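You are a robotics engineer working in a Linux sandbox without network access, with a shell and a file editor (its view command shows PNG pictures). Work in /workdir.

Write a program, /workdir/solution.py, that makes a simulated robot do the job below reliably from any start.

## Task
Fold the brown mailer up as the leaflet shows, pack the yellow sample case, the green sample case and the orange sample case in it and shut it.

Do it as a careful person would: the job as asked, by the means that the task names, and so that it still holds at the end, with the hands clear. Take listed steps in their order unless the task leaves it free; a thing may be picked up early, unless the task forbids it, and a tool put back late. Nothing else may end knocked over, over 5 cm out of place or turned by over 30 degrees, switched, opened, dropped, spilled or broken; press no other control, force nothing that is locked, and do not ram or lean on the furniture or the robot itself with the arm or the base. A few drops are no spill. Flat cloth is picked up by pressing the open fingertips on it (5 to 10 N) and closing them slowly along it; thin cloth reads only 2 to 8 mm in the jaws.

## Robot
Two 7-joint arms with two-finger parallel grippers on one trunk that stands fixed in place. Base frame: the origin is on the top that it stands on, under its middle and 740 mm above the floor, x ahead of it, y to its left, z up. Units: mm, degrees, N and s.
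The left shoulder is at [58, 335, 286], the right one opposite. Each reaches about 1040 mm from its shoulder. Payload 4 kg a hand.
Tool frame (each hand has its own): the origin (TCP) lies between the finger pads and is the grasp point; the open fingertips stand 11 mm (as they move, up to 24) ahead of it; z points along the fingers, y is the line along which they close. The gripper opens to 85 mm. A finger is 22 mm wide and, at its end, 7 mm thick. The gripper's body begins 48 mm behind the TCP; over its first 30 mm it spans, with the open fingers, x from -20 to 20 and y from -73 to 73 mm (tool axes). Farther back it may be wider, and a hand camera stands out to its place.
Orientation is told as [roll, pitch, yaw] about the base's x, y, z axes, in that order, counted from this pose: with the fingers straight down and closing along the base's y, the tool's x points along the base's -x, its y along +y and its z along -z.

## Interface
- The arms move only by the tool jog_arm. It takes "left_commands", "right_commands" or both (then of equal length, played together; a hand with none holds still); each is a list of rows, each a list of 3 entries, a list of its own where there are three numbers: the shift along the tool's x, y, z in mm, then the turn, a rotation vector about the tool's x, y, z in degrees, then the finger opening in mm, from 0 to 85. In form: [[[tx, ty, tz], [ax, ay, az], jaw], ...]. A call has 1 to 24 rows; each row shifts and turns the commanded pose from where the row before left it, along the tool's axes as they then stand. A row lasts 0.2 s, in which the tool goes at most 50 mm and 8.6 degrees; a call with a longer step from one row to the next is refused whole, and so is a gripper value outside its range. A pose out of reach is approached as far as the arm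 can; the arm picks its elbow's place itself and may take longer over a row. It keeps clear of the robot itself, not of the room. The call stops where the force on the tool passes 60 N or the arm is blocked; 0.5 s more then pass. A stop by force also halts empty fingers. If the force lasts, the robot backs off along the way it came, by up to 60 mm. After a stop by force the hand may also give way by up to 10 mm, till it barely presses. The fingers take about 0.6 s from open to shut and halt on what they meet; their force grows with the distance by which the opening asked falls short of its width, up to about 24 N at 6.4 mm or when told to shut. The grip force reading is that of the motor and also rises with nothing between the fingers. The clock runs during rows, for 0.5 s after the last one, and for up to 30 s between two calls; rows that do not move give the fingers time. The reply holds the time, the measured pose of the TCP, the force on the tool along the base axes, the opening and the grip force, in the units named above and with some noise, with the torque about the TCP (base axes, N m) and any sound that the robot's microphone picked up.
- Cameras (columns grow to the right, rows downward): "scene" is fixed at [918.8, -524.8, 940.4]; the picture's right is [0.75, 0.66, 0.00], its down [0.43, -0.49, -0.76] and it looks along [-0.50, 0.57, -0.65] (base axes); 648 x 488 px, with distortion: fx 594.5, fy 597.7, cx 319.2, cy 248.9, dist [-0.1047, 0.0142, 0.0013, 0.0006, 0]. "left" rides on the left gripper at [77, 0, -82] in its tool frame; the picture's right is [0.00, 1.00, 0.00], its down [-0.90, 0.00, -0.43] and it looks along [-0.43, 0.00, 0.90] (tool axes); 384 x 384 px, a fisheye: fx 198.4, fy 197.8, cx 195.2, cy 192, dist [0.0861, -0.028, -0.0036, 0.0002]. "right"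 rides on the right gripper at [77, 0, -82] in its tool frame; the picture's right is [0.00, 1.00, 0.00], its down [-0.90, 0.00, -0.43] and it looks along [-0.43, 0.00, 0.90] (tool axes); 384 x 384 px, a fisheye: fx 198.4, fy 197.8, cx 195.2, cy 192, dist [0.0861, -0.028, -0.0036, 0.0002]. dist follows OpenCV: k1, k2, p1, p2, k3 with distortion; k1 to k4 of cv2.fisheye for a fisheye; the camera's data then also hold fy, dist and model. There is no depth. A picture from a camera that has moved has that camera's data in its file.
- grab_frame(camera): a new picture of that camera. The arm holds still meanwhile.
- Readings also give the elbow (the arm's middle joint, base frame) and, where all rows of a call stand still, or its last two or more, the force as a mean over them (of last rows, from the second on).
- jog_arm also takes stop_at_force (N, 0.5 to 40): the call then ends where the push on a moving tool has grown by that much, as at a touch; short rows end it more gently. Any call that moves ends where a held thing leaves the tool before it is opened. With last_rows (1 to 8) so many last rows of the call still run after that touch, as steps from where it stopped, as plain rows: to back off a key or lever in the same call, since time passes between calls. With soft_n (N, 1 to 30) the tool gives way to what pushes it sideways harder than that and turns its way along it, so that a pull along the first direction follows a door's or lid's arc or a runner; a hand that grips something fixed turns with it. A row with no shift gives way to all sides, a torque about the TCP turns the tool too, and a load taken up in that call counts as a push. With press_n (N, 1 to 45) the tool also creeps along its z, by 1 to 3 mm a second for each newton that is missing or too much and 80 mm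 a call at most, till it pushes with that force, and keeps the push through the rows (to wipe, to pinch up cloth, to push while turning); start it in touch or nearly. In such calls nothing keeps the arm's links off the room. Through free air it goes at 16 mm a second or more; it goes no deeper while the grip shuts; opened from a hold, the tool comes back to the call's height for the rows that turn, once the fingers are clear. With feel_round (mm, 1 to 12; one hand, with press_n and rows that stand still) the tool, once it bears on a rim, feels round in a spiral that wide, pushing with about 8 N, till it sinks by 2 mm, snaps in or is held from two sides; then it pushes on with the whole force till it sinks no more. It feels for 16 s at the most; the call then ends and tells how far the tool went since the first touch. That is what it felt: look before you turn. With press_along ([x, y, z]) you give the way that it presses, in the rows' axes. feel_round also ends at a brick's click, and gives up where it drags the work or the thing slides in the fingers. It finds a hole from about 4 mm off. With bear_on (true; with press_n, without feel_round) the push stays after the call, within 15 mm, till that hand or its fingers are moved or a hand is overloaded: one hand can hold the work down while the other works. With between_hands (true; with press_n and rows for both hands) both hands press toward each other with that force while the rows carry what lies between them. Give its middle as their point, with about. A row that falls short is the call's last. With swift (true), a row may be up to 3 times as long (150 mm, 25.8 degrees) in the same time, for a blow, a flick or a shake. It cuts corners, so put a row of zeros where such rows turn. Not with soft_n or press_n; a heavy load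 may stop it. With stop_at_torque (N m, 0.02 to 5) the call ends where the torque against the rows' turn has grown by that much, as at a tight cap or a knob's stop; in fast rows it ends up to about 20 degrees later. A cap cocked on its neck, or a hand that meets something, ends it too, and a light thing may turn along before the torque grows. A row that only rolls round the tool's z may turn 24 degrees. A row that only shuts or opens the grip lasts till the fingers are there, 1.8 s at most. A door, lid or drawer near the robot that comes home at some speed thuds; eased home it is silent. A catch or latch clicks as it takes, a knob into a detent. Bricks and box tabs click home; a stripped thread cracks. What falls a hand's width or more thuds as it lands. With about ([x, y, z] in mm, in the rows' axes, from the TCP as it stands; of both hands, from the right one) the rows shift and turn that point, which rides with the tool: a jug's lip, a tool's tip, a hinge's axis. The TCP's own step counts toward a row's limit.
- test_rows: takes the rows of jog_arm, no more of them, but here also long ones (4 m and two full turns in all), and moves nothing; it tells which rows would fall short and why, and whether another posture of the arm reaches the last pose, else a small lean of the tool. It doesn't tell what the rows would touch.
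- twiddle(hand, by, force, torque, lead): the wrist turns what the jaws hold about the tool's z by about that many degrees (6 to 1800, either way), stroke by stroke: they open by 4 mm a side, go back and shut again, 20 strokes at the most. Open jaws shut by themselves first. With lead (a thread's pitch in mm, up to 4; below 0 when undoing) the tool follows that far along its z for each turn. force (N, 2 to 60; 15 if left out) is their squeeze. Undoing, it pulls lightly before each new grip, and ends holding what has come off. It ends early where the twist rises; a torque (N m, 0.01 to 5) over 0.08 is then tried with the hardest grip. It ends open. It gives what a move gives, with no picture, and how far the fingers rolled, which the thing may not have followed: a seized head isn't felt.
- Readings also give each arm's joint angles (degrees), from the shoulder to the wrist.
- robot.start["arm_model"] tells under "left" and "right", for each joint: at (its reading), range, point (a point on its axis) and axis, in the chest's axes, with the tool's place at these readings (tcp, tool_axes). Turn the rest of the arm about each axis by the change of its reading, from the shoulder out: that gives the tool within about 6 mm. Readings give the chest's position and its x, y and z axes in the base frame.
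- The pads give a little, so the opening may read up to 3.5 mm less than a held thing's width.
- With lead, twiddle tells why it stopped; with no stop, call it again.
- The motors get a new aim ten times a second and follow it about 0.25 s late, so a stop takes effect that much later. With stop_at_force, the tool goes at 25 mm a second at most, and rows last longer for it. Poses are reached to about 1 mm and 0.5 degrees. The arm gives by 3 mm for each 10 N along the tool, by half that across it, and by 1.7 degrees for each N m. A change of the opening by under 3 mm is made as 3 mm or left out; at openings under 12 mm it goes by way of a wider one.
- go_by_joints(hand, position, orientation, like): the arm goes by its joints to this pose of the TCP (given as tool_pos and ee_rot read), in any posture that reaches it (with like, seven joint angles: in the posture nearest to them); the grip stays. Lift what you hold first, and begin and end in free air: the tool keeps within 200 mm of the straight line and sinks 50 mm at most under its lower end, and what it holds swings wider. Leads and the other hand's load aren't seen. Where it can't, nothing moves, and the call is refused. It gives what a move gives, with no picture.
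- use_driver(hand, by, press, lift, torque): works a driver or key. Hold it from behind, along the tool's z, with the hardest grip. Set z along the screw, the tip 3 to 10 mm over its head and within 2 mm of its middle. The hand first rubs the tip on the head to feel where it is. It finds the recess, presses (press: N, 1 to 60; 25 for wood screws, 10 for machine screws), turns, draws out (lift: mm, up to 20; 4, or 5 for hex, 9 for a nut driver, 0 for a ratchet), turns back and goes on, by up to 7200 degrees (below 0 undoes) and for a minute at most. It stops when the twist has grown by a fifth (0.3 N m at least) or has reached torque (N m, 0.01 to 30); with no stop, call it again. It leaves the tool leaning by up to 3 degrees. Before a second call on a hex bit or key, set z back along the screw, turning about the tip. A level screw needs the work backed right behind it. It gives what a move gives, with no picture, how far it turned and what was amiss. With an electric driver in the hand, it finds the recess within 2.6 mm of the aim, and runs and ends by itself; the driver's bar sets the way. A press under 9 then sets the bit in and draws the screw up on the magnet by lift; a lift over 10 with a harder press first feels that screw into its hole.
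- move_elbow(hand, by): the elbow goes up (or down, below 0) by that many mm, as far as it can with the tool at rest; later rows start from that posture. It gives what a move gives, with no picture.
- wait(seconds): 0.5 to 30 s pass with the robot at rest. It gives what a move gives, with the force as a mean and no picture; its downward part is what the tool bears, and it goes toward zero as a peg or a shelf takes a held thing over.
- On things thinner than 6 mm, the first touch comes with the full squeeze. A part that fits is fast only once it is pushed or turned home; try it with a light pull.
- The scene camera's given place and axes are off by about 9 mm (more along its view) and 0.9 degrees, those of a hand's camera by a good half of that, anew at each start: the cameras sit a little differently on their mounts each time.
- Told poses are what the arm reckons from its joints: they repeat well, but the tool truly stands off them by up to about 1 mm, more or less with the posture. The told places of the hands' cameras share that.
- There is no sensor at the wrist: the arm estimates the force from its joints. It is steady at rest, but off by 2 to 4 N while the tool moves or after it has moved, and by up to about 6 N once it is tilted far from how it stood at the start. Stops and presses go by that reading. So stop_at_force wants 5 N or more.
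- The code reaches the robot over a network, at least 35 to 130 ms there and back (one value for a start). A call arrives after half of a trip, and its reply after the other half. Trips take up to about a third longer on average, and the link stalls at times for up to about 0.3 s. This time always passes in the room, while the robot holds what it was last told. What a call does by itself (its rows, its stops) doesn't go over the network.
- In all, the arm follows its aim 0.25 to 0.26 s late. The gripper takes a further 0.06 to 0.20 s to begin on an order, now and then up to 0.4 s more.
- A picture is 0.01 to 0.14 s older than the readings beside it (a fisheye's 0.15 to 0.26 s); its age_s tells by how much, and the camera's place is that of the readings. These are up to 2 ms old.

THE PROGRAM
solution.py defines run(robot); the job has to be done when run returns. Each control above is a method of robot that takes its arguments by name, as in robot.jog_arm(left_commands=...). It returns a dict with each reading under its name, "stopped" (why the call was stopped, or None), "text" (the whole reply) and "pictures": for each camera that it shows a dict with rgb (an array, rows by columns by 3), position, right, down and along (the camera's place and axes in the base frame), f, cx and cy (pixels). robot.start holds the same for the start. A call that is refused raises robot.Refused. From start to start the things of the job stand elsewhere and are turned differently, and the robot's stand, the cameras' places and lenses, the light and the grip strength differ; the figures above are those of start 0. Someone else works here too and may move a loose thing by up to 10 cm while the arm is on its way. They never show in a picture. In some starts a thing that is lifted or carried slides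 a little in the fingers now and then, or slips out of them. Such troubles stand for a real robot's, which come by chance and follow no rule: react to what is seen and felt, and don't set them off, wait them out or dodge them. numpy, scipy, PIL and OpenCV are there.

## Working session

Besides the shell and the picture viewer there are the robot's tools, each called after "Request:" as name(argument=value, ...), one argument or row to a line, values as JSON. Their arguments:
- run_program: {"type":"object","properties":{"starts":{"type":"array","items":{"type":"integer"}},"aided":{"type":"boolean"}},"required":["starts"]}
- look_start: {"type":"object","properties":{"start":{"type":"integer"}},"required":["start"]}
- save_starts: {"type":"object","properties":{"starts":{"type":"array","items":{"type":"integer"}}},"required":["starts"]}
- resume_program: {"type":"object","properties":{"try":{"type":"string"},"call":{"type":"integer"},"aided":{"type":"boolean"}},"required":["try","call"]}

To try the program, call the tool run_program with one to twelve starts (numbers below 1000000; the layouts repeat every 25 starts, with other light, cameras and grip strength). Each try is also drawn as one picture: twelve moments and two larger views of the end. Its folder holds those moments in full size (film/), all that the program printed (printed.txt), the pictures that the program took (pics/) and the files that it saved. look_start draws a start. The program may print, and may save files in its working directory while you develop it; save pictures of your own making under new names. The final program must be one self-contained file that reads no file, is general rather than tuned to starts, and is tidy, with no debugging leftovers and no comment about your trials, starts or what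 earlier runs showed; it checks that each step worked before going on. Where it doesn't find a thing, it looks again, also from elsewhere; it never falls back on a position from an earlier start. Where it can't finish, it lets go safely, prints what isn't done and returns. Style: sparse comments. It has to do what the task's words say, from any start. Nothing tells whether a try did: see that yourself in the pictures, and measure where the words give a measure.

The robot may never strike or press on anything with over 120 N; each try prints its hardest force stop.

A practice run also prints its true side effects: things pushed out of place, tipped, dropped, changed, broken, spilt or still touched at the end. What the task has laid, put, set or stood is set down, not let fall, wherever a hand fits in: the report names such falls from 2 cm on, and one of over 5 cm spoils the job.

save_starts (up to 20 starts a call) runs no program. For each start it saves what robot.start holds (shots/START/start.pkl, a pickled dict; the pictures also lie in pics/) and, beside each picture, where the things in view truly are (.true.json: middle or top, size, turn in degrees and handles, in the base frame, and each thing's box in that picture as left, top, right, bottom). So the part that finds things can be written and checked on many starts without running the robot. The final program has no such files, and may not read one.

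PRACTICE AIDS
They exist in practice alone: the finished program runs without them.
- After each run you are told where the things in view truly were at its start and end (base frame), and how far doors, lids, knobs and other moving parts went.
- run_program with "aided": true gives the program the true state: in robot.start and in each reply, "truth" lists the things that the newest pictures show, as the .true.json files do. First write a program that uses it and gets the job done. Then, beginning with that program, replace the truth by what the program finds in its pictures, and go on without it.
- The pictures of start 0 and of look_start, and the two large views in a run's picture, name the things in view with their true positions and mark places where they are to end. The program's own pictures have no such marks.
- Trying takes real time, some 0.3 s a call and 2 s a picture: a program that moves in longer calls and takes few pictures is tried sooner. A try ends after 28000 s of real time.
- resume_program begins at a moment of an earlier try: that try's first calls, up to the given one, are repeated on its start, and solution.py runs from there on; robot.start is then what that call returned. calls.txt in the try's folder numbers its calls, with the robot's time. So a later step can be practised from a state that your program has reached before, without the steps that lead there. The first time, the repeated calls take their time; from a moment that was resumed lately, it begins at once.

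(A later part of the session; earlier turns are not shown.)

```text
truly, parts that move: brown mailer right front ear turns from 90 (shut) to 0 (open) degrees: -0 at the start, -14.4 to 0.1 on the way, -1 at the end; brown mailer front wall turns from 90 (shut) to 0 (open) degrees: 0 at the start, 0 to 141.9 on the way, 82 at the end; brown mailer right outer wall turns from 90 (shut) to 0 (open) degrees: -0 at the start, -0 to 0.3 on the way, 0 at the end; brown mailer right wall top turns from 90 (shut) to 0 (open) degrees: 0 at the start, 0 to 0.9 on the way, 0.9 at the end; brown mailer right inner wall turns from 90 (shut) to 0 (open) degrees: 0 at the start, 0 to 0 on the way, -0 at the end; brown mailer left front ear turns from 90 (shut) to 0 (open) degrees: -0 at the start, -14.4 to 0.1 on the way, -1 at the end; brown mailer right back ear turns from 90 (shut) to 0 (open) degrees: 0 at the start, 0 to 0.1 on the way, 0.1 at the end; brown mailer back wall turns from 90 (shut) to 0 (open) degrees: -0 at the start, -0 to 80.2 on the way, 37.9 at the end
  ! fold the front wall call 63: TypeError("can't multiply sequence by non-int of type 'numpy.bool'")
GAVE UP 4 fold the front wall can't multiply sequence by non-int of type 'numpy.bool'

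start 73: the program ran to its end; ended at 152 s after 68 calls; force stops 0; side effects: none; picture: runs/053_start73/film.png
truly, at the start (base frame, mm): brown mailer middle [228.0, 137.0, 2.0], turned 78.0 degrees; yellow sample case middle [236.0, -192.0, 9.0], turned -99.0 degrees; brown mailer inside top [224.0, 138.0, 3.0], turned 78.0 degrees; green sample case middle [-2.0, -219.0, 9.0], turned -167.0 degrees; orange sample case middle [187.0, 450.0, 9.0], turned -70.0 degrees; brown mailer left front ear middle [286.0, 4.0, 2.0], turned to -0.0 degrees (shut 90.0, open 0.0); brown mailer front wall middle [311.0, 120.0, 2.0], turned to 0.0 degrees (shut 90.0, open 0.0); brown mailer left outer wall middle [201.0, 10.0, 2.0], turned to -0.0 degrees (shut 90.0, open 0.0); brown mailer left wall top middle [194.0, -24.0, 2.0], turned to 0.0 degrees (shut 90.0, open 0.0); brown mailer left inner wall middle [187.0, -57.0, 2.0], turned to 0.0 degrees (shut 90.0, open 0.0); brown mailer right inner wall middle [269.0, 332.0, 2.0], turned to 0.0 degrees (shut 90.0, open 0.0); brown mailer right front ear middle [335.0, 236.0, 2.0], turned to -0.0 degrees (shut 90.0, open 0.0); brown mailer right wall top middle [262.0, 299.0, 2.0], turned to 0.0 degrees (shut 90.0, open 0.0); brown mailer left back ear middle [121.0, 38.0, 2.0], turned to 0.0 degrees (shut 90.0, open 0.0); brown mailer back wall middle [144.0, 155.0, 2.0], turned to -0.0 degrees (shut 90.0, open 0.0); brown mailer right outer wall middle [255.0, 265.0, 2.0], turned to -0.0 degrees (shut 90.0, open 0.0)
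truly, at the end (base frame, mm): brown mailer middle [325.0, 92.0, 2.0], turned 89.0 degrees; yellow sample case middle [236.0, -192.0, 9.0], turned -99.0 degrees; brown mailer inside top [321.0, 92.0, 3.0], turned 89.0 degrees; green sample case middle [-2.0, -219.0, 9.0], turned -167.0 degrees; orange sample case middle [187.0, 450.0, 9.0], turned -70.0 degrees; brown mailer right front ear middle [385.0, 210.0, 31.0], turned to -0.9 degrees (shut 90.0, open 0.0); brown mailer left front ear middle [382.0, -28.0, 31.0], turned to -0.9 degrees (shut 90.0, open 0.0); brown mailer right inner wall middle [327.0, 291.0, 2.0], turned to -0.0 degrees (shut 90.0, open 0.0); brown mailer left inner wall middle [323.0, -107.0, 2.0], turned to -0.0 degrees (shut 90.0, open 0.0); brown mailer right lid wing middle [181.0, 203.0, 73.0], turned to 0.1 degrees (shut 90.0, open 0.0); brown mailer left lid wing middle [178.0, -17.0, 73.0], turned to 0.1 degrees (shut 90.0, open 0.0); brown mailer right wall top middle [326.0, 257.0, 2.0], turned to 0.8 degrees (shut 90.0, open 0.0); brown mailer left wall top middle [323.0, -73.0, 2.0], turned to 0.7 degrees (shut 90.0, open 0.0); brown mailer right outer wall middle [326.0, 222.0, 2.0], turned to 0.0 degrees (shut 90.0, open 0.0); brown mailer right back ear middle [248.0, 211.0, 20.0], turned to 0.1 degrees (shut 90.0, open 0.0); brown mailer left outer wall middle [323.0, -38.0, 2.0], turned to 0.0 degrees (shut 90.0, open 0.0)
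truly, parts that move: brown mailer left front ear turns from 90 (shut) to 0 (open) degrees: -0 at the start, -12.5 to 0.1 on the way, -0.9 at the end; brown mailer front wall turns from 90 (shut) to 0 (open) degrees: 0 at the start, 0 to 141 on the way, 81.4 at the end; brown mailer left outer wall turns from 90 (shut) to 0 (open) degrees: -0 at the start, -0 to 0.3 on the way, 0 at the end; brown mailer left wall top turns from 90 (shut) to 0 (open) degrees: 0 at the start, 0 to 0.7 on the way, 0.7 at the end; brown mailer left inner wall turns from 90 (shut) to 0 (open) degrees: 0 at the start, 0 to 0 on the way, -0 at the end; brown mailer right inner wall turns from 90 (shut) to 0 (open) degrees: 0 at the start, 0 to 0 on the way, -0 at the end; brown mailer right front ear turns from 90 (shut) to 0 (open) degrees: -0 at the start, -12.5 to 0.1 on the way, -0.9 at the end; brown mailer right wall top turns from 90 (shut) to 0 (open) degrees: 0 at the start, 0 to 0.9 on the way, 0.8 at the end
  ! fold the front wall call 52: TypeError("can't multiply sequence by non-int of type 'numpy.bool'")
GAVE UP 4 fold the front wall can't multiply sequence by non-int of type 'numpy.bool'

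start 60: the program ran to its end; ended at 186 s after 86 calls; force stops 0; side effects: none; picture: runs/053_start60/film.png
truly, at the start (base frame, mm): brown mailer middle [212.0, 176.0, 2.0], turned 102.0 degrees; yellow sample case middle [220.0, -147.0, 9.0], turned 41.0 degrees; brown mailer inside top [208.0, 176.0, 3.0], turned 102.0 degrees; green sample case middle [67.0, -172.0, 9.0], turned -61.0 degrees; orange sample case middle [240.0, 465.0, 9.0], turned 148.0 degrees; brown mailer left front ear middle [318.0, 77.0, 2.0], turned to -0.0 degrees (shut 90.0, open 0.0); brown mailer left inner wall middle [251.0, -19.0, 2.0], turned to 0.0 degrees (shut 90.0, open 0.0); brown mailer left wall top middle [245.0, 15.0, 2.0], turned to 0.0 degrees (shut 90.0, open 0.0); brown mailer left outer wall middle [238.0, 49.0, 2.0], turned to -0.0 degrees (shut 90.0, open 0.0); brown mailer front wall middle [295.0, 193.0, 2.0], turned to 0.0 degrees (shut 90.0, open 0.0); brown mailer left back ear middle [153.0, 43.0, 2.0], turned to 0.0 degrees (shut 90.0, open 0.0); brown mailer back wall middle [128.0, 159.0, 2.0], turned to -0.0 degrees (shut 90.0, open 0.0); brown mailer right front ear middle [270.0, 310.0, 2.0], turned to -0.0 degrees (shut 90.0, open 0.0); brown mailer left lid wing middle [67.0, 34.0, 2.0], turned to 0.0 degrees (shut 90.0, open 0.0); brown mailer right outer wall middle [185.0, 304.0, 2.0], turned to -0.0 degrees (shut 90.0, open 0.0); brown mailer lid middle [46.0, 142.0, 2.0], turned to -0.0 degrees (shut 90.0, open 0.0)
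truly, at the end (base frame, mm): brown mailer middle [328.0, 93.0, 2.0], turned 91.0 degrees; yellow sample case middle [242.0, -181.0, 9.0], turned -19.0 degrees; brown mailer inside top [324.0, 93.0, 3.0], turned 91.0 degrees; green sample case middle [67.0, -172.0, 9.0], turned -61.0 degrees; orange sample case middle [240.0, 465.0, 9.0], turned 148.0 degrees; brown mailer right front ear middle [385.0, 213.0, 31.0], turned to -0.8 degrees (shut 90.0, open 0.0); brown mailer left front ear middle [388.0, -25.0, 31.0], turned to -0.8 degrees (shut 90.0, open 0.0); brown mailer left inner wall middle [331.0, -106.0, 2.0], turned to -0.0 degrees (shut 90.0, open 0.0); brown mailer right inner wall middle [325.0, 292.0, 2.0], turned to -0.0 degrees (shut 90.0, open 0.0); brown mailer left lid wing middle [184.0, -19.0, 72.0], turned to 0.1 degrees (shut 90.0, open 0.0); brown mailer right lid wing middle [181.0, 201.0, 72.0], turned to 0.1 degrees (shut 90.0, open 0.0); brown mailer right wall top middle [326.0, 258.0, 2.0], turned to 0.7 degrees (shut 90.0, open 0.0); brown mailer left wall top middle [330.0, -72.0, 2.0], turned to 0.8 degrees (shut 90.0, open 0.0); brown mailer right outer wall middle [326.0, 223.0, 2.0], turned to 0.0 degrees (shut 90.0, open 0.0); brown mailer left outer wall middle [330.0, -37.0, 2.0], turned to 0.1 degrees (shut 90.0, open 0.0); brown mailer right back ear middle [249.0, 211.0, 20.0], turned to 0.1 degrees (shut 90.0, open 0.0)
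truly, parts that move: brown mailer left front ear turns from 90 (shut) to 0 (open) degrees: -0 at the start, -14.1 to 0.1 on the way, -0.8 at the end; brown mailer left inner wall turns from 90 (shut) to 0 (open) degrees: 0 at the start, 0 to 0 on the way, -0 at the end; brown mailer left wall top turns from 90 (shut) to 0 (open) degrees: 0 at the start, 0 to 0.9 on the way, 0.8 at the end; brown mailer left outer wall turns from 90 (shut) to 0 (open) degrees: -0 at the start, -0.1 to 0.4 on the way, 0.1 at the end; brown mailer front wall turns from 90 (shut) to 0 (open) degrees: 0 at the start, 0 to 141.7 on the way, 81.9 at the end; brown mailer left back ear turns from 90 (shut) to 0 (open) degrees: 0 at the start, 0 to 0.1 on the way, 0.1 at the end; brown mailer back wall turns from 90 (shut) to 0 (open) degrees: -0 at the start, -0 to 79.8 on the way, 37.6 at the end; brown mailer right front ear turns from 90 (shut) to 0 (open) degrees: -0 at the start, -14.1 to 0.1 on the way, -0.8 at the end
  ! fold the front wall call 70: TypeError("can't multiply sequence by non-int of type 'numpy.bool'")
GAVE UP 4 fold the front wall can't multiply sequence by non-int of type 'numpy.bool'

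start 66: the program ran to its end; ended at 167 s after 82 calls; force stops 0; side effects: none; picture: runs/053_start66/film.png
truly, at the start (base frame, mm): brown mailer middle [212.0, 74.0, 2.0], turned 62.0 degrees; yellow sample case middle [255.0, -215.0, 9.0], turned -144.0 degrees; brown mailer inside top [208.0, 76.0, 3.0], turned 62.0 degrees; green sample case middle [106.0, -217.0, 9.0], turned 77.0 degrees; orange sample case middle [209.0, 365.0, 9.0], turned 146.0 degrees; brown mailer right inner wall middle [307.0, 249.0, 2.0], turned to 0.0 degrees (shut 90.0, open 0.0); brown mailer right wall top middle [291.0, 219.0, 2.0], turned to 0.0 degrees (shut 90.0, open 0.0); brown mailer right front ear middle [343.0, 138.0, 2.0], turned to -0.0 degrees (shut 90.0, open 0.0); brown mailer left front ear middle [229.0, -71.0, 2.0], turned to -0.0 degrees (shut 90.0, open 0.0); brown mailer right outer wall middle [274.0, 188.0, 2.0], turned to -0.0 degrees (shut 90.0, open 0.0); brown mailer front wall middle [287.0, 33.0, 2.0], turned to 0.0 degrees (shut 90.0, open 0.0); brown mailer right back ear middle [195.0, 218.0, 2.0], turned to 0.0 degrees (shut 90.0, open 0.0); brown mailer left outer wall middle [150.0, -41.0, 2.0], turned to -0.0 degrees (shut 90.0, open 0.0); brown mailer left wall top middle [133.0, -71.0, 2.0], turned to 0.0 degrees (shut 90.0, open 0.0); red cord reel middle [260.0, -425.0, 15.0], turned 90.0 degrees; brown mailer left inner wall middle [117.0, -101.0, 2.0], turned to 0.0 degrees (shut 90.0, open 0.0)
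truly, at the end (base frame, mm): brown mailer middle [324.0, 92.0, 2.0], turned 90.0 degrees; yellow sample case middle [255.0, -215.0, 9.0], turned -144.0 degrees; brown mailer inside top [320.0, 92.0, 3.0], turned 90.0 degrees; green sample case middle [106.0, -217.0, 9.0], turned 77.0 degrees; orange sample case middle [209.0, 365.0, 9.0], turned 146.0 degrees; brown mailer right front ear middle [384.0, 211.0, 31.0], turned to -5.8 degrees (shut 90.0, open 0.0); brown mailer left front ear middle [384.0, -26.0, 31.0], turned to -5.8 degrees (shut 90.0, open 0.0); brown mailer right inner wall middle [324.0, 292.0, 2.0], turned to -0.0 degrees (shut 90.0, open 0.0); brown mailer left inner wall middle [324.0, -107.0, 2.0], turned to -0.0 degrees (shut 90.0, open 0.0); brown mailer right lid wing middle [179.0, 203.0, 72.0], turned to 0.1 degrees (shut 90.0, open 0.0); brown mailer right wall top middle [324.0, 257.0, 2.0], turned to 0.5 degrees (shut 90.0, open 0.0); brown mailer left lid wing middle [179.0, -18.0, 72.0], turned to 0.1 degrees (shut 90.0, open 0.0); brown mailer left wall top middle [324.0, -72.0, 2.0], turned to 1.1 degrees (shut 90.0, open 0.0); brown mailer right outer wall middle [324.0, 222.0, 2.0], turned to 0.1 degrees (shut 90.0, open 0.0); brown mailer right back ear middle [246.0, 211.0, 20.0], turned to 0.1 degrees (shut 90.0, open 0.0); brown mailer left outer wall middle [324.0, -38.0, 2.0], turned to 0.1 degrees (shut 90.0, open 0.0)
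truly, parts that move: brown mailer right inner wall turns from 90 (shut) to 0 (open) degrees: 0 at the start, 0 to 0 on the way, -0 at the end; brown mailer right wall top turns from 90 (shut) to 0 (open) degrees: 0 at the start, 0 to 0.6 on the way, 0.5 at the end; brown mailer right front ear turns from 90 (shut) to 0 (open) degrees: -0 at the start, -18.1 to 0.1 on the way, -5.8 at the end; brown mailer left front ear turns from 90 (shut) to 0 (open) degrees: -0 at the start, -18.1 to 0.1 on the way, -5.8 at the end; brown mailer right outer wall turns from 90 (shut) to 0 (open) degrees: -0 at the start, -0 to 0.6 on the way, 0.1 at the end; brown mailer front wall turns from 90 (shut) to 0 (open) degrees: 0 at the start, 0 to 143.1 on the way, 82.5 at the end; brown mailer right back ear turns from 90 (shut) to 0 (open) degrees: 0 at the start, 0 to 0.1 on the way, 0.1 at the end; brown mailer left outer wall turns from 90 (shut) to 0 (open) degrees: -0 at the start, -0 to 0.6 on the way, 0.1 at the end
  ! fold the front wall call 66: TypeError("can't multiply sequence by non-int of type 'numpy.bool'")
GAVE UP 4 fold the front wall can't multiply sequence by non-int of type 'numpy.bool'

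start 72: the program ran to its end; ended at 153 s after 68 calls; force stops 0; side effects: none; picture: runs/053_start72/film.png
truly, at the start (base frame, mm): brown mailer middle [212.0, 52.0, 2.0], turned 95.0 degrees; yellow sample case middle [207.0, -273.0, 9.0], turned -35.0 degrees; brown mailer inside top [208.0, 52.0, 3.0], turned 95.0 degrees; green sample case middle [118.0, -183.0, 9.0], turned -175.0 degrees; orange sample case middle [173.0, 348.0, 9.0], turned 93.0 degrees; brown mailer right front ear middle [285.0, 178.0, 2.0], turned to -0.0 degrees (shut 90.0, open 0.0); brown mailer left front ear middle [307.0, -58.0, 2.0], turned to -0.0 degrees (shut 90.0, open 0.0); red cord reel middle [260.0, -375.0, 15.0], turned 90.0 degrees; brown mailer left inner wall middle [230.0, -146.0, 2.0], turned to 0.0 degrees (shut 90.0, open 0.0); brown mailer left wall top middle [227.0, -112.0, 2.0], turned to 0.0 degrees (shut 90.0, open 0.0); brown mailer front wall middle [297.0, 60.0, 2.0], turned to 0.0 degrees (shut 90.0, open 0.0); brown mailer right inner wall middle [194.0, 251.0, 2.0], turned to 0.0 degrees (shut 90.0, open 0.0); brown mailer right wall top middle [197.0, 217.0, 2.0], turned to 0.0 degrees (shut 90.0, open 0.0); brown mailer left outer wall middle [224.0, -77.0, 2.0], turned to -0.0 degrees (shut 90.0, open 0.0); brown mailer right outer wall middle [200.0, 182.0, 2.0], turned to -0.0 degrees (shut 90.0, open 0.0)
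truly, at the end (base frame, mm): brown mailer middle [329.0, 92.0, 2.0], turned 91.0 degrees; yellow sample case middle [207.0, -273.0, 9.0], turned -35.0 degrees; brown mailer inside top [325.0, 92.0, 3.0], turned 91.0 degrees; green sample case middle [118.0, -183.0, 9.0], turned -175.0 degrees; orange sample case middle [173.0, 348.0, 9.0], turned 93.0 degrees; brown mailer right front ear middle [387.0, 211.0, 31.0], turned to -3.9 degrees (shut 90.0, open 0.0); brown mailer left front ear middle [390.0, -26.0, 31.0], turned to -3.9 degrees (shut 90.0, open 0.0); brown mailer right inner wall middle [326.0, 291.0, 2.0], turned to -0.0 degrees (shut 90.0, open 0.0); brown mailer right lid wing middle [182.0, 200.0, 73.0], turned to 0.1 degrees (shut 90.0, open 0.0); brown mailer left inner wall middle [332.0, -107.0, 2.0], turned to -0.0 degrees (shut 90.0, open 0.0); brown mailer left lid wing middle [185.0, -20.0, 73.0], turned to 0.1 degrees (shut 90.0, open 0.0); brown mailer right wall top middle [326.0, 257.0, 2.0], turned to 0.8 degrees (shut 90.0, open 0.0); brown mailer left wall top middle [331.0, -73.0, 2.0], turned to 0.6 degrees (shut 90.0, open 0.0); brown mailer right outer wall middle [327.0, 222.0, 2.0], turned to 0.0 degrees (shut 90.0, open 0.0); brown mailer right back ear middle [249.0, 209.0, 20.0], turned to 0.1 degrees (shut 90.0, open 0.0); brown mailer left outer wall middle [331.0, -38.0, 2.0], turned to 0.0 degrees (shut 90.0, open 0.0)
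truly, parts that move: brown mailer right front ear turns from 90 (shut) to 0 (open) degrees: -0 at the start, -16 to 0.1 on the way, -3.9 at the end; brown mailer left front ear turns from 90 (shut) to 0 (open) degrees: -0 at the start, -16 to 0.1 on the way, -3.9 at the end; brown mailer left inner wall turns from 90 (shut) to 0 (open) degrees: 0 at the start, 0 to 0 on the way, -0 at the end; brown mailer left wall top turns from 90 (shut) to 0 (open) degrees: 0 at the start, 0 to 0.7 on the way, 0.6 at the end; brown mailer front wall turns from 90 (shut) to 0 (open) degrees: 0 at the start, 0 to 142.3 on the way, 82.3 at the end; brown mailer right inner wall turns from 90 (shut) to 0 (open) degrees: 0 at the start, 0 to 0 on the way, -0 at the end; brown mailer right wall top turns from 90 (shut) to 0 (open) degrees: 0 at the start, 0 to 1 on the way, 0.8 at the end; brown mailer left outer wall turns from 90 (shut) to 0 (open) degrees: -0 at the start, -0 to 0.3 on the way, 0 at the end
  ! fold the front wall call 52: TypeError("can't multiply sequence by non-int of type 'numpy.bool'")
GAVE UP 4 fold the front wall can't multiply sequence by non-int of type 'numpy.bool'

start 52: the program ran to its end; ended at 162 s after 75 calls; force stops 0; side effects: none; picture: runs/053_start52/film.png
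truly, at the start (base frame, mm): brown mailer middle [249.0, 72.0, 2.0], turned 76.0 degrees; yellow sample case middle [156.0, -222.0, 9.0], turned -132.0 degrees; brown mailer inside top [245.0, 73.0, 3.0], turned 76.0 degrees; green sample case middle [56.0, -155.0, 9.0], turned -75.0 degrees; orange sample case middle [220.0, 407.0, 9.0], turned 52.0 degrees; brown mailer left front ear middle [301.0, -64.0, 2.0], turned to -0.0 degrees (shut 90.0, open 0.0); brown mailer front wall middle [332.0, 50.0, 2.0], turned to 0.0 degrees (shut 90.0, open 0.0); brown mailer left outer wall middle [217.0, -54.0, 2.0], turned to -0.0 degrees (shut 90.0, open 0.0); brown mailer left wall top middle [208.0, -88.0, 2.0], turned to 0.0 degrees (shut 90.0, open 0.0); brown mailer right inner wall middle [299.0, 264.0, 2.0], turned to 0.0 degrees (shut 90.0, open 0.0); brown mailer left inner wall middle [199.0, -121.0, 2.0], turned to 0.0 degrees (shut 90.0, open 0.0); brown mailer right wall top middle [290.0, 231.0, 2.0], turned to 0.0 degrees (shut 90.0, open 0.0); brown mailer right front ear middle [360.0, 166.0, 2.0], turned to -0.0 degrees (shut 90.0, open 0.0); brown mailer right outer wall middle [281.0, 198.0, 2.0], turned to -0.0 degrees (shut 90.0, open 0.0); red cord reel middle [260.0, -325.0, 15.0], turned 90.0 degrees; brown mailer right back ear middle [197.0, 208.0, 2.0], turned to 0.0 degrees (shut 90.0, open 0.0)
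truly, at the end (base frame, mm): brown mailer middle [328.0, 91.0, 2.0], turned 89.0 degrees; yellow sample case middle [156.0, -222.0, 9.0], turned -132.0 degrees; brown mailer inside top [324.0, 91.0, 3.0], turned 89.0 degrees; green sample case middle [56.0, -155.0, 9.0], turned -75.0 degrees; orange sample case middle [220.0, 407.0, 9.0], turned 52.0 degrees; brown mailer left front ear middle [386.0, -29.0, 31.0], turned to -5.3 degrees (shut 90.0, open 0.0); brown mailer right front ear middle [390.0, 208.0, 31.0], turned to -5.3 degrees (shut 90.0, open 0.0); brown mailer right lid wing middle [185.0, 203.0, 73.0], turned to 0.1 degrees (shut 90.0, open 0.0); brown mailer right inner wall middle [331.0, 290.0, 2.0], turned to -0.0 degrees (shut 90.0, open 0.0); brown mailer left inner wall middle [325.0, -109.0, 2.0], turned to -0.0 degrees (shut 90.0, open 0.0); brown mailer left lid wing middle [182.0, -17.0, 73.0], turned to 0.1 degrees (shut 90.0, open 0.0); brown mailer right wall top middle [331.0, 255.0, 2.0], turned to 0.7 degrees (shut 90.0, open 0.0); brown mailer left wall top middle [326.0, -74.0, 2.0], turned to 0.6 degrees (shut 90.0, open 0.0); brown mailer right back ear middle [252.0, 211.0, 20.0], turned to 0.1 degrees (shut 90.0, open 0.0); brown mailer right outer wall middle [330.0, 221.0, 2.0], turned to 0.0 degrees (shut 90.0, open 0.0); brown mailer left outer wall middle [326.0, -39.0, 2.0], turned to 0.0 degrees (shut 90.0, open 0.0)
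truly, parts that move: brown mailer left front ear turns from 90 (shut) to 0 (open) degrees: -0 at the start, -17.7 to 0.1 on the way, -5.3 at the end; brown mailer front wall turns from 90 (shut) to 0 (open) degrees: 0 at the start, 0 to 142.9 on the way, 82.6 at the end; brown mailer left outer wall turns from 90 (shut) to 0 (open) degrees: -0 at the start, -0 to 0.2 on the way, 0 at the end; brown mailer left wall top turns from 90 (shut) to 0 (open) degrees: 0 at the start, 0 to 0.6 on the way, 0.6 at the end; brown mailer right inner wall turns from 90 (shut) to 0 (open) degrees: 0 at the start, 0 to 0 on the way, -0 at the end; brown mailer left inner wall turns from 90 (shut) to 0 (open) degrees: 0 at the start, 0 to 0 on the way, -0 at the end; brown mailer right wall top turns from 90 (shut) to 0 (open) degrees: 0 at the start, 0 to 0.7 on the way, 0.7 at the end; brown mailer right front ear turns from 90 (shut) to 0 (open) degrees: -0 at the start, -17.7 to 0.1 on the way, -5.3 at the end
  ! fold the front wall call 59: TypeError("can't multiply sequence by non-int of type 'numpy.bool'")
GAVE UP 4 fold the front wall can't multiply sequence by non-int of type 'numpy.bool'

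start 54: the program ran to its end; ended at 172 s after 82 calls; force stops 0; side effects: none; picture: runs/053_start54/film.png
truly, at the start (base frame, mm): brown mailer middle [245.0, 148.0, 2.0], turned 62.0 degrees; yellow sample case middle [248.0, -192.0, 9.0], turned -116.0 degrees; brown mailer inside top [241.0, 150.0, 3.0], turned 62.0 degrees; green sample case middle [138.0, -145.0, 9.0], turned 48.0 degrees; orange sample case middle [218.0, 409.0, 9.0], turned -126.0 degrees; brown mailer right inner wall middle [338.0, 324.0, 2.0], turned to 0.0 degrees (shut 90.0, open 0.0); brown mailer left front ear middle [263.0, 4.0, 2.0], turned to -0.0 degrees (shut 90.0, open 0.0); brown mailer right wall top middle [322.0, 294.0, 2.0], turned to 0.0 degrees (shut 90.0, open 0.0); brown mailer front wall middle [320.0, 108.0, 2.0], turned to 0.0 degrees (shut 90.0, open 0.0); brown mailer right outer wall middle [305.0, 263.0, 2.0], turned to -0.0 degrees (shut 90.0, open 0.0); brown mailer left outer wall middle [184.0, 33.0, 2.0], turned to -0.0 degrees (shut 90.0, open 0.0); brown mailer right front ear middle [374.0, 214.0, 2.0], turned to -0.0 degrees (shut 90.0, open 0.0); brown mailer left wall top middle [168.0, 2.0, 2.0], turned to 0.0 degrees (shut 90.0, open 0.0); brown mailer left inner wall middle [152.0, -28.0, 2.0], turned to 0.0 degrees (shut 90.0, open 0.0); brown mailer right back ear middle [226.0, 292.0, 2.0], turned to 0.0 degrees (shut 90.0, open 0.0); brown mailer right lid wing middle [146.0, 325.0, 2.0], turned to 0.0 degrees (shut 90.0, open 0.0)
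truly, at the end (base frame, mm): brown mailer middle [328.0, 91.0, 2.0], turned 89.0 degrees; yellow sample case middle [248.0, -192.0, 9.0], turned -116.0 degrees; brown mailer inside top [324.0, 91.0, 3.0], turned 89.0 degrees; green sample case middle [138.0, -145.0, 9.0], turned 48.0 degrees; orange sample case middle [218.0, 409.0, 9.0], turned -126.0 degrees; brown mailer right front ear middle [390.0, 209.0, 31.0], turned to -5.8 degrees (shut 90.0, open 0.0); brown mailer left front ear middle [387.0, -28.0, 31.0], turned to -5.8 degrees (shut 90.0, open 0.0); brown mailer right inner wall middle [330.0, 291.0, 2.0], turned to -0.0 degrees (shut 90.0, open 0.0); brown mailer left inner wall middle [325.0, -108.0, 2.0], turned to -0.0 degrees (shut 90.0, open 0.0); brown mailer right lid wing middle [184.0, 203.0, 73.0], turned to 0.1 degrees (shut 90.0, open 0.0); brown mailer right wall top middle [330.0, 256.0, 2.0], turned to 0.5 degrees (shut 90.0, open 0.0); brown mailer left lid wing middle [181.0, -17.0, 73.0], turned to 0.1 degrees (shut 90.0, open 0.0); brown mailer left wall top middle [326.0, -73.0, 2.0], turned to 1.1 degrees (shut 90.0, open 0.0); brown mailer right outer wall middle [329.0, 221.0, 2.0], turned to 0.1 degrees (shut 90.0, open 0.0); brown mailer right back ear middle [251.0, 211.0, 20.0], turned to 0.1 degrees (shut 90.0, open 0.0); brown mailer left outer wall middle [326.0, -39.0, 2.0], turned to 0.1 degrees (shut 90.0, open 0.0)
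truly, parts that move: brown mailer right inner wall turns from 90 (shut) to 0 (open) degrees: 0 at the start, 0 to 0 on the way, -0 at the end; brown mailer left front ear turns from 90 (shut) to 0 (open) degrees: -0 at the start, -18.4 to 0.1 on the way, -5.8 at the end; brown mailer right wall top turns from 90 (shut) to 0 (open) degrees: 0 at the start, 0 to 0.5 on the way, 0.5 at the end; brown mailer front wall turns from 90 (shut) to 0 (open) degrees: 0 at the start, 0 to 143.2 on the way, 82.6 at the end; brown mailer right outer wall turns from 90 (shut) to 0 (open) degrees: -0 at the start, -0 to 0.6 on the way, 0.1 at the end; brown mailer left outer wall turns from 90 (shut) to 0 (open) degrees: -0 at the start, -0 to 0.6 on the way, 0.1 at the end; brown mailer right front ear turns from 90 (shut) to 0 (open) degrees: -0 at the start, -18.4 to -0 on the way, -5.8 at the end; brown mailer left wall top turns from 90 (shut) to 0 (open) degrees: 0 at the start, 0 to 1.2 on the way, 1.1 at the end
  ! fold the front wall call 66: TypeError("can't multiply sequence by non-int of type 'numpy.bool'")
GAVE UP 4 fold the front wall can't multiply sequence by non-int of type 'numpy.bool'

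start 59: the program ran to its end; ended at 224 s after 107 calls; force stops 0; side effects: none; picture: runs/053_start59/film.png
truly, at the start (base frame, mm): brown mailer middle [192.0, 161.0, 2.0], turned 56.0 degrees; yellow sample case middle [270.0, -182.0, 9.0], turned 123.0 degrees; brown mailer inside top [189.0, 163.0, 3.0], turned 56.0 degrees; green sample case middle [109.0, -219.0, 9.0], turned -23.0 degrees; orange sample case middle [198.0, 424.0, 9.0], turned -14.0 degrees; brown mailer front wall middle [263.0, 114.0, 2.0], turned to 0.0 degrees (shut 90.0, open 0.0); brown mailer left front ear middle [196.0, 15.0, 2.0], turned to -0.0 degrees (shut 90.0, open 0.0); brown mailer right front ear middle [328.0, 213.0, 2.0], turned to -0.0 degrees (shut 90.0, open 0.0); brown mailer right inner wall middle [302.0, 327.0, 2.0], turned to 0.0 degrees (shut 90.0, open 0.0); red cord reel middle [260.0, -325.0, 15.0], turned 90.0 degrees; brown mailer right wall top middle [283.0, 298.0, 2.0], turned to 0.0 degrees (shut 90.0, open 0.0); brown mailer left outer wall middle [120.0, 53.0, 2.0], turned to -0.0 degrees (shut 90.0, open 0.0); brown mailer right outer wall middle [264.0, 269.0, 2.0], turned to -0.0 degrees (shut 90.0, open 0.0); brown mailer left wall top middle [101.0, 23.0, 2.0], turned to 0.0 degrees (shut 90.0, open 0.0); brown mailer left inner wall middle [82.0, -5.0, 2.0], turned to 0.0 degrees (shut 90.0, open 0.0)
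truly, at the end (base frame, mm): brown mailer middle [327.0, 92.0, 2.0], turned 89.0 degrees; yellow sample case middle [290.0, -208.0, 9.0], turned 123.0 degrees; brown mailer inside top [323.0, 92.0, 3.0], turned 89.0 degrees; green sample case middle [109.0, -219.0, 9.0], turned -23.0 degrees; orange sample case middle [198.0, 424.0, 9.0], turned -14.0 degrees; brown mailer right front ear middle [388.0, 210.0, 31.0], turned to -4.7 degrees (shut 90.0, open 0.0); brown mailer left front ear middle [385.0, -28.0, 31.0], turned to -4.7 degrees (shut 90.0, open 0.0); brown mailer right inner wall middle [329.0, 291.0, 2.0], turned to -0.0 degrees (shut 90.0, open 0.0); brown mailer right lid wing middle [183.0, 204.0, 72.0], turned to 0.1 degrees (shut 90.0, open 0.0); brown mailer left inner wall middle [324.0, -107.0, 2.0], turned to -0.1 degrees (shut 90.0, open 0.0); brown mailer left lid wing middle [180.0, -17.0, 72.0], turned to 0.1 degrees (shut 90.0, open 0.0); brown mailer right wall top middle [329.0, 257.0, 2.0], turned to 1.1 degrees (shut 90.0, open 0.0); brown mailer left wall top middle [325.0, -73.0, 2.0], turned to 1.1 degrees (shut 90.0, open 0.0); brown mailer right outer wall middle [328.0, 222.0, 2.0], turned to 0.1 degrees (shut 90.0, open 0.0); brown mailer right back ear middle [250.0, 212.0, 20.0], turned to 0.1 degrees (shut 90.0, open 0.0); brown mailer left outer wall middle [325.0, -38.0, 2.0], turned to 0.1 degrees (shut 90.0, open 0.0)
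truly, parts that move: brown mailer front wall turns from 90 (shut) to 0 (open) degrees: 0 at the start, -0.7 to 142.7 on the way, 82.3 at the end; brown mailer left front ear turns from 90 (shut) to 0 (open) degrees: -0 at the start, -17 to 0.1 on the way, -4.7 at the end; brown mailer right front ear turns from 90 (shut) to 0 (open) degrees: -0 at the start, -17 to 0.1 on the way, -4.7 at the end; brown mailer right inner wall turns from 90 (shut) to 0 (open) degrees: 0 at the start, 0 to 0 on the way, -0 at the end; brown mailer right wall top turns from 90 (shut) to 0 (open) degrees: 0 at the start, 0 to 1.2 on the way, 1.1 at the end; brown mailer left outer wall turns from 90 (shut) to 0 (open) degrees: -0 at the start, -0 to 0.5 on the way, 0.1 at the end; brown mailer right outer wall turns from 90 (shut) to 0 (open) degrees: -0 at the start, -0 to 0.4 on the way, 0.1 at the end; brown mailer left wall top turns from 90 (shut) to 0 (open) degrees: 0 at the start, 0 to 1.2 on the way, 1.1 at the end
  ! fold the front wall call 91: TypeError("can't multiply sequence by non-int of type 'numpy.bool'")
GAVE UP 4 fold the front wall can't multiply sequence by non-int of type 'numpy.bool'

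start 61: the program ran to its end; ended at 163 s after 75 calls; force stops 0; side effects: none; picture: runs/053_start61/film.png
truly, at the start (base frame, mm): brown mailer middle [200.0, 147.0, 2.0], turned 121.0 degrees; yellow sample case middle [263.0, -202.0, 9.0], turned -118.0 degrees; brown mailer inside top [196.0, 145.0, 3.0], turned 121.0 degrees; green sample case middle [76.0, -169.0, 9.0], turned -139.0 degrees; orange sample case middle [252.0, 428.0, 9.0], turned 8.0 degrees; brown mailer left front ear middle [333.0, 89.0, 2.0], turned to -0.0 degrees (shut 90.0, open 0.0); brown mailer left inner wall middle [303.0, -23.0, 2.0], turned to 0.0 degrees (shut 90.0, open 0.0); brown mailer left wall top middle [285.0, 6.0, 2.0], turned to 0.0 degrees (shut 90.0, open 0.0); brown mailer left outer wall middle [267.0, 36.0, 2.0], turned to -0.0 degrees (shut 90.0, open 0.0); brown mailer left back ear middle [189.0, 2.0, 2.0], turned to 0.0 degrees (shut 90.0, open 0.0); brown mailer front wall middle [272.0, 191.0, 2.0], turned to 0.0 degrees (shut 90.0, open 0.0); brown mailer back wall middle [126.0, 102.0, 2.0], turned to -0.0 degrees (shut 90.0, open 0.0); brown mailer left lid wing middle [112.0, -35.0, 2.0], turned to 0.0 degrees (shut 90.0, open 0.0); brown mailer right front ear middle [210.0, 292.0, 2.0], turned to -0.0 degrees (shut 90.0, open 0.0); brown mailer lid middle [55.0, 59.0, 2.0], turned to -0.0 degrees (shut 90.0, open 0.0); brown mailer right outer wall middle [132.0, 258.0, 2.0], turned to -0.0 degrees (shut 90.0, open 0.0)
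truly, at the end (base frame, mm): brown mailer middle [328.0, 90.0, 2.0], turned 90.0 degrees; yellow sample case middle [263.0, -202.0, 9.0], turned -118.0 degrees; brown mailer inside top [324.0, 90.0, 3.0], turned 90.0 degrees; green sample case middle [76.0, -169.0, 9.0], turned -139.0 degrees; orange sample case middle [252.0, 428.0, 9.0], turned 8.0 degrees; brown mailer right front ear middle [386.0, 209.0, 31.0], turned to -0.9 degrees (shut 90.0, open 0.0); brown mailer left front ear middle [388.0, -28.0, 31.0], turned to -0.9 degrees (shut 90.0, open 0.0); brown mailer left inner wall middle [330.0, -109.0, 2.0], turned to -0.0 degrees (shut 90.0, open 0.0); brown mailer right inner wall middle [327.0, 289.0, 2.0], turned to -0.1 degrees (shut 90.0, open 0.0); brown mailer left lid wing middle [184.0, -21.0, 72.0], turned to 0.1 degrees (shut 90.0, open 0.0); brown mailer right lid wing middle [182.0, 199.0, 72.0], turned to 0.1 degrees (shut 90.0, open 0.0); brown mailer left wall top middle [329.0, -75.0, 2.0], turned to 0.3 degrees (shut 90.0, open 0.0); brown mailer right wall top middle [327.0, 255.0, 2.0], turned to 0.7 degrees (shut 90.0, open 0.0); brown mailer left outer wall middle [329.0, -40.0, 2.0], turned to 0.1 degrees (shut 90.0, open 0.0); brown mailer right outer wall middle [327.0, 220.0, 2.0], turned to 0.0 degrees (shut 90.0, open 0.0); brown mailer left back ear middle [251.0, -29.0, 20.0], turned to 0.1 degrees (shut 90.0, open 0.0)
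truly, parts that move: brown mailer left front ear turns from 90 (shut) to 0 (open) degrees: -0 at the start, -13.8 to 0.1 on the way, -0.9 at the end; brown mailer left inner wall turns from 90 (shut) to 0 (open) degrees: 0 at the start, 0 to 0 on the way, -0 at the end; brown mailer left wall top turns from 90 (shut) to 0 (open) degrees: 0 at the start, 0 to 0.3 on the way, 0.3 at the end; brown mailer left outer wall turns from 90 (shut) to 0 (open) degrees: -0 at the start, -0 to 0.4 on the way, 0.1 at the end; brown mailer left back ear turns from 90 (shut) to 0 (open) degrees: 0 at the start, 0 to 0.1 on the way, 0.1 at the end; brown mailer front wall turns from 90 (shut) to 0 (open) degrees: 0 at the start, 0 to 141.6 on the way, 81.7 at the end; brown mailer back wall turns from 90 (shut) to 0 (open) degrees: -0 at the start, -0 to 79.4 on the way, 37.4 at the end; brown mailer left lid wing turns from 90 (shut) to 0 (open) degrees: 0 at the start, 0 to 0.1 on the way, 0.1 at the end
  ! fold the front wall call 59: TypeError("can't multiply sequence by non-int of type 'numpy.bool'")
GAVE UP 4 fold the front wall can't multiply sequence by non-int of type 'numpy.bool'

start 57: the program ran to its end; ended at 138 s after 61 calls; force stops 0; side effects: none; picture: runs/053_start57/film.png
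truly, at the start (base frame, mm): brown mailer middle [239.0, 94.0, 2.0], turned 90.0 degrees; yellow sample case middle [79.0, -123.0, 9.0], turned 1.0 degrees; brown mailer inside top [235.0, 94.0, 3.0], turned 90.0 degrees; green sample case middle [149.0, -209.0, 9.0], turned 148.0 degrees; orange sample case middle [297.0, 413.0, 9.0], turned 151.0 degrees; brown mailer right front ear middle [323.0, 213.0, 2.0], turned to -0.0 degrees (shut 90.0, open 0.0); brown mailer right wall top middle [239.0, 259.0, 2.0], turned to 0.0 degrees (shut 90.0, open 0.0); brown mailer right inner wall middle [239.0, 293.0, 2.0], turned to 0.0 degrees (shut 90.0, open 0.0); brown mailer right outer wall middle [239.0, 224.0, 2.0], turned to -0.0 degrees (shut 90.0, open 0.0); brown mailer left front ear middle [323.0, -25.0, 2.0], turned to -0.0 degrees (shut 90.0, open 0.0); brown mailer front wall middle [324.0, 94.0, 2.0], turned to 0.0 degrees (shut 90.0, open 0.0); brown mailer right back ear middle [155.0, 213.0, 2.0], turned to 0.0 degrees (shut 90.0, open 0.0); brown mailer left wall top middle [239.0, -71.0, 2.0], turned to 0.0 degrees (shut 90.0, open 0.0); brown mailer left inner wall middle [239.0, -105.0, 2.0], turned to 0.0 degrees (shut 90.0, open 0.0); brown mailer left outer wall middle [239.0, -36.0, 2.0], turned to -0.0 degrees (shut 90.0, open 0.0); brown mailer back wall middle [153.0, 94.0, 2.0], turned to -0.0 degrees (shut 90.0, open 0.0)
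truly, at the end (base frame, mm): brown mailer middle [328.0, 93.0, 2.0], turned 91.0 degrees; yellow sample case middle [79.0, -123.0, 9.0], turned 1.0 degrees; brown mailer inside top [324.0, 93.0, 3.0], turned 91.0 degrees; green sample case middle [149.0, -209.0, 9.0], turned 148.0 degrees; orange sample case middle [297.0, 413.0, 9.0], turned 151.0 degrees; brown mailer right front ear middle [385.0, 213.0, 31.0], turned to -0.9 degrees (shut 90.0, open 0.0); brown mailer left front ear middle [389.0, -24.0, 31.0], turned to -0.9 degrees (shut 90.0, open 0.0); brown mailer right inner wall middle [325.0, 292.0, 2.0], turned to 0.0 degrees (shut 90.0, open 0.0); brown mailer left inner wall middle [332.0, -106.0, 2.0], turned to -0.0 degrees (shut 90.0, open 0.0); brown mailer right lid wing middle [181.0, 201.0, 73.0], turned to 0.1 degrees (shut 90.0, open 0.0); brown mailer left lid wing middle [185.0, -19.0, 73.0], turned to 0.1 degrees (shut 90.0, open 0.0); brown mailer right wall top middle [325.0, 258.0, 2.0], turned to 0.7 degrees (shut 90.0, open 0.0); brown mailer left wall top middle [331.0, -71.0, 2.0], turned to 0.6 degrees (shut 90.0, open 0.0); brown mailer right outer wall middle [326.0, 223.0, 2.0], turned to 0.1 degrees (shut 90.0, open 0.0); brown mailer right back ear middle [249.0, 211.0, 20.0], turned to 0.1 degrees (shut 90.0, open 0.0); brown mailer left outer wall middle [331.0, -37.0, 2.0], turned to 0.1 degrees (shut 90.0, open 0.0)
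truly, parts that move: brown mailer right front ear turns from 90 (shut) to 0 (open) degrees: -0 at the start, -14.9 to 0.1 on the way, -0.9 at the end; brown mailer right wall top turns from 90 (shut) to 0 (open) degrees: 0 at the start, 0 to 0.7 on the way, 0.7 at the end; brown mailer right inner wall turns from 90 (shut) to 0 (open) degrees: 0 at the start, 0 to 0 on the way, 0 at the end; brown mailer right outer wall turns from 90 (shut) to 0 (open) degrees: -0 at the start, -0 to 0.4 on the way, 0.1 at the end; brown mailer left front ear turns from 90 (shut) to 0 (open) degrees: -0 at the start, -14.9 to 0.1 on the way, -0.9 at the end; brown mailer front wall turns from 90 (shut) to 0 (open) degrees: 0 at the start, 0 to 142.1 on the way, 82 at the end; brown mailer right back ear turns from 90 (shut) to 0 (open) degrees: 0 at the start, 0 to 0.1 on the way, 0.1 at the end; brown mailer left wall top turns from 90 (shut) to 0 (open) degrees: 0 at the start, 0 to 0.7 on the way, 0.6 at the end
  ! fold the front wall call 45: TypeError("can't multiply sequence by non-int of type 'numpy.bool'")
GAVE UP 4 fold the front wall can't multiply sequence by non-int of type 'numpy.bool'
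```

```bash
cd /workdir && grep -n 'hinges +=' -B12 -A14 src/4_job.py && wc -l src/*
```

```text
64-        ways = {}
65-        for hand in HANDS:
66-            poses = [at(f + 15 * k, hand * 120, z + 5 * k, hand * 180, (10, 0), 0) for k in range(12)]
67-            pose = next((pose for pose in poses if in_reach(hand, in_base(frame, pose))), poses[-1])
68-            ways[hand] = [at(z=max(pose[2], self.arms.now(hand)[2])), pose]
69-        return self.views_from(ways)
70-
71-    def inspect(self, expected=None, limits=None, hands=HANDS):
72-        """Finds the mailer and its loose panels again; tells whether the named creases are within limits."""
73-        arms, mailer = self.arms, self.mailer
74-        angles = {**mailer.angles, **(expected or {})}
75-        hinges = [] if is_locked(angles) else ["front", "back"]
76:        hinges += ["lid"] * (angles.get("back", 0) > 45) + ["flap"] * ("flap" in angles)
77:        hinges += [name for name in limits or {} if name not in hinges]
78-        start = mailer.frame
79-        for attempt in range(3):
80-            arms.frame = start
81-            views = self.views_from({hand: [at(40, hand * 200, 200, lean=(5, hand * 20)),
82-                                            at(-50 + 30 * attempt, hand * 200, 230 + 20 * attempt,
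83-                                               hand * 180, (0, hand * 20), 0)]
84-                                     for hand in hands if hand != self.holder})
85-            mailer.frame, mailer.angles = start, dict(angles)
86-            overlay(mailer, views, hinges)
87-            if fit(mailer, views, hinges) > 0.6:
88-                arms.frame = mailer.frame
89-                return all(low <= mailer.angles[name] <= high for name, (low, high) in (limits or {}).items())
90-        mailer.frame, mailer.angles = start, angles
91-        raise Failed("the mailer does not look as it should")
  214 src/1_base.py
  319 src/2_vision.py
  117 src/3_folds.py
  699 src/4_job.py
 1349 total
```

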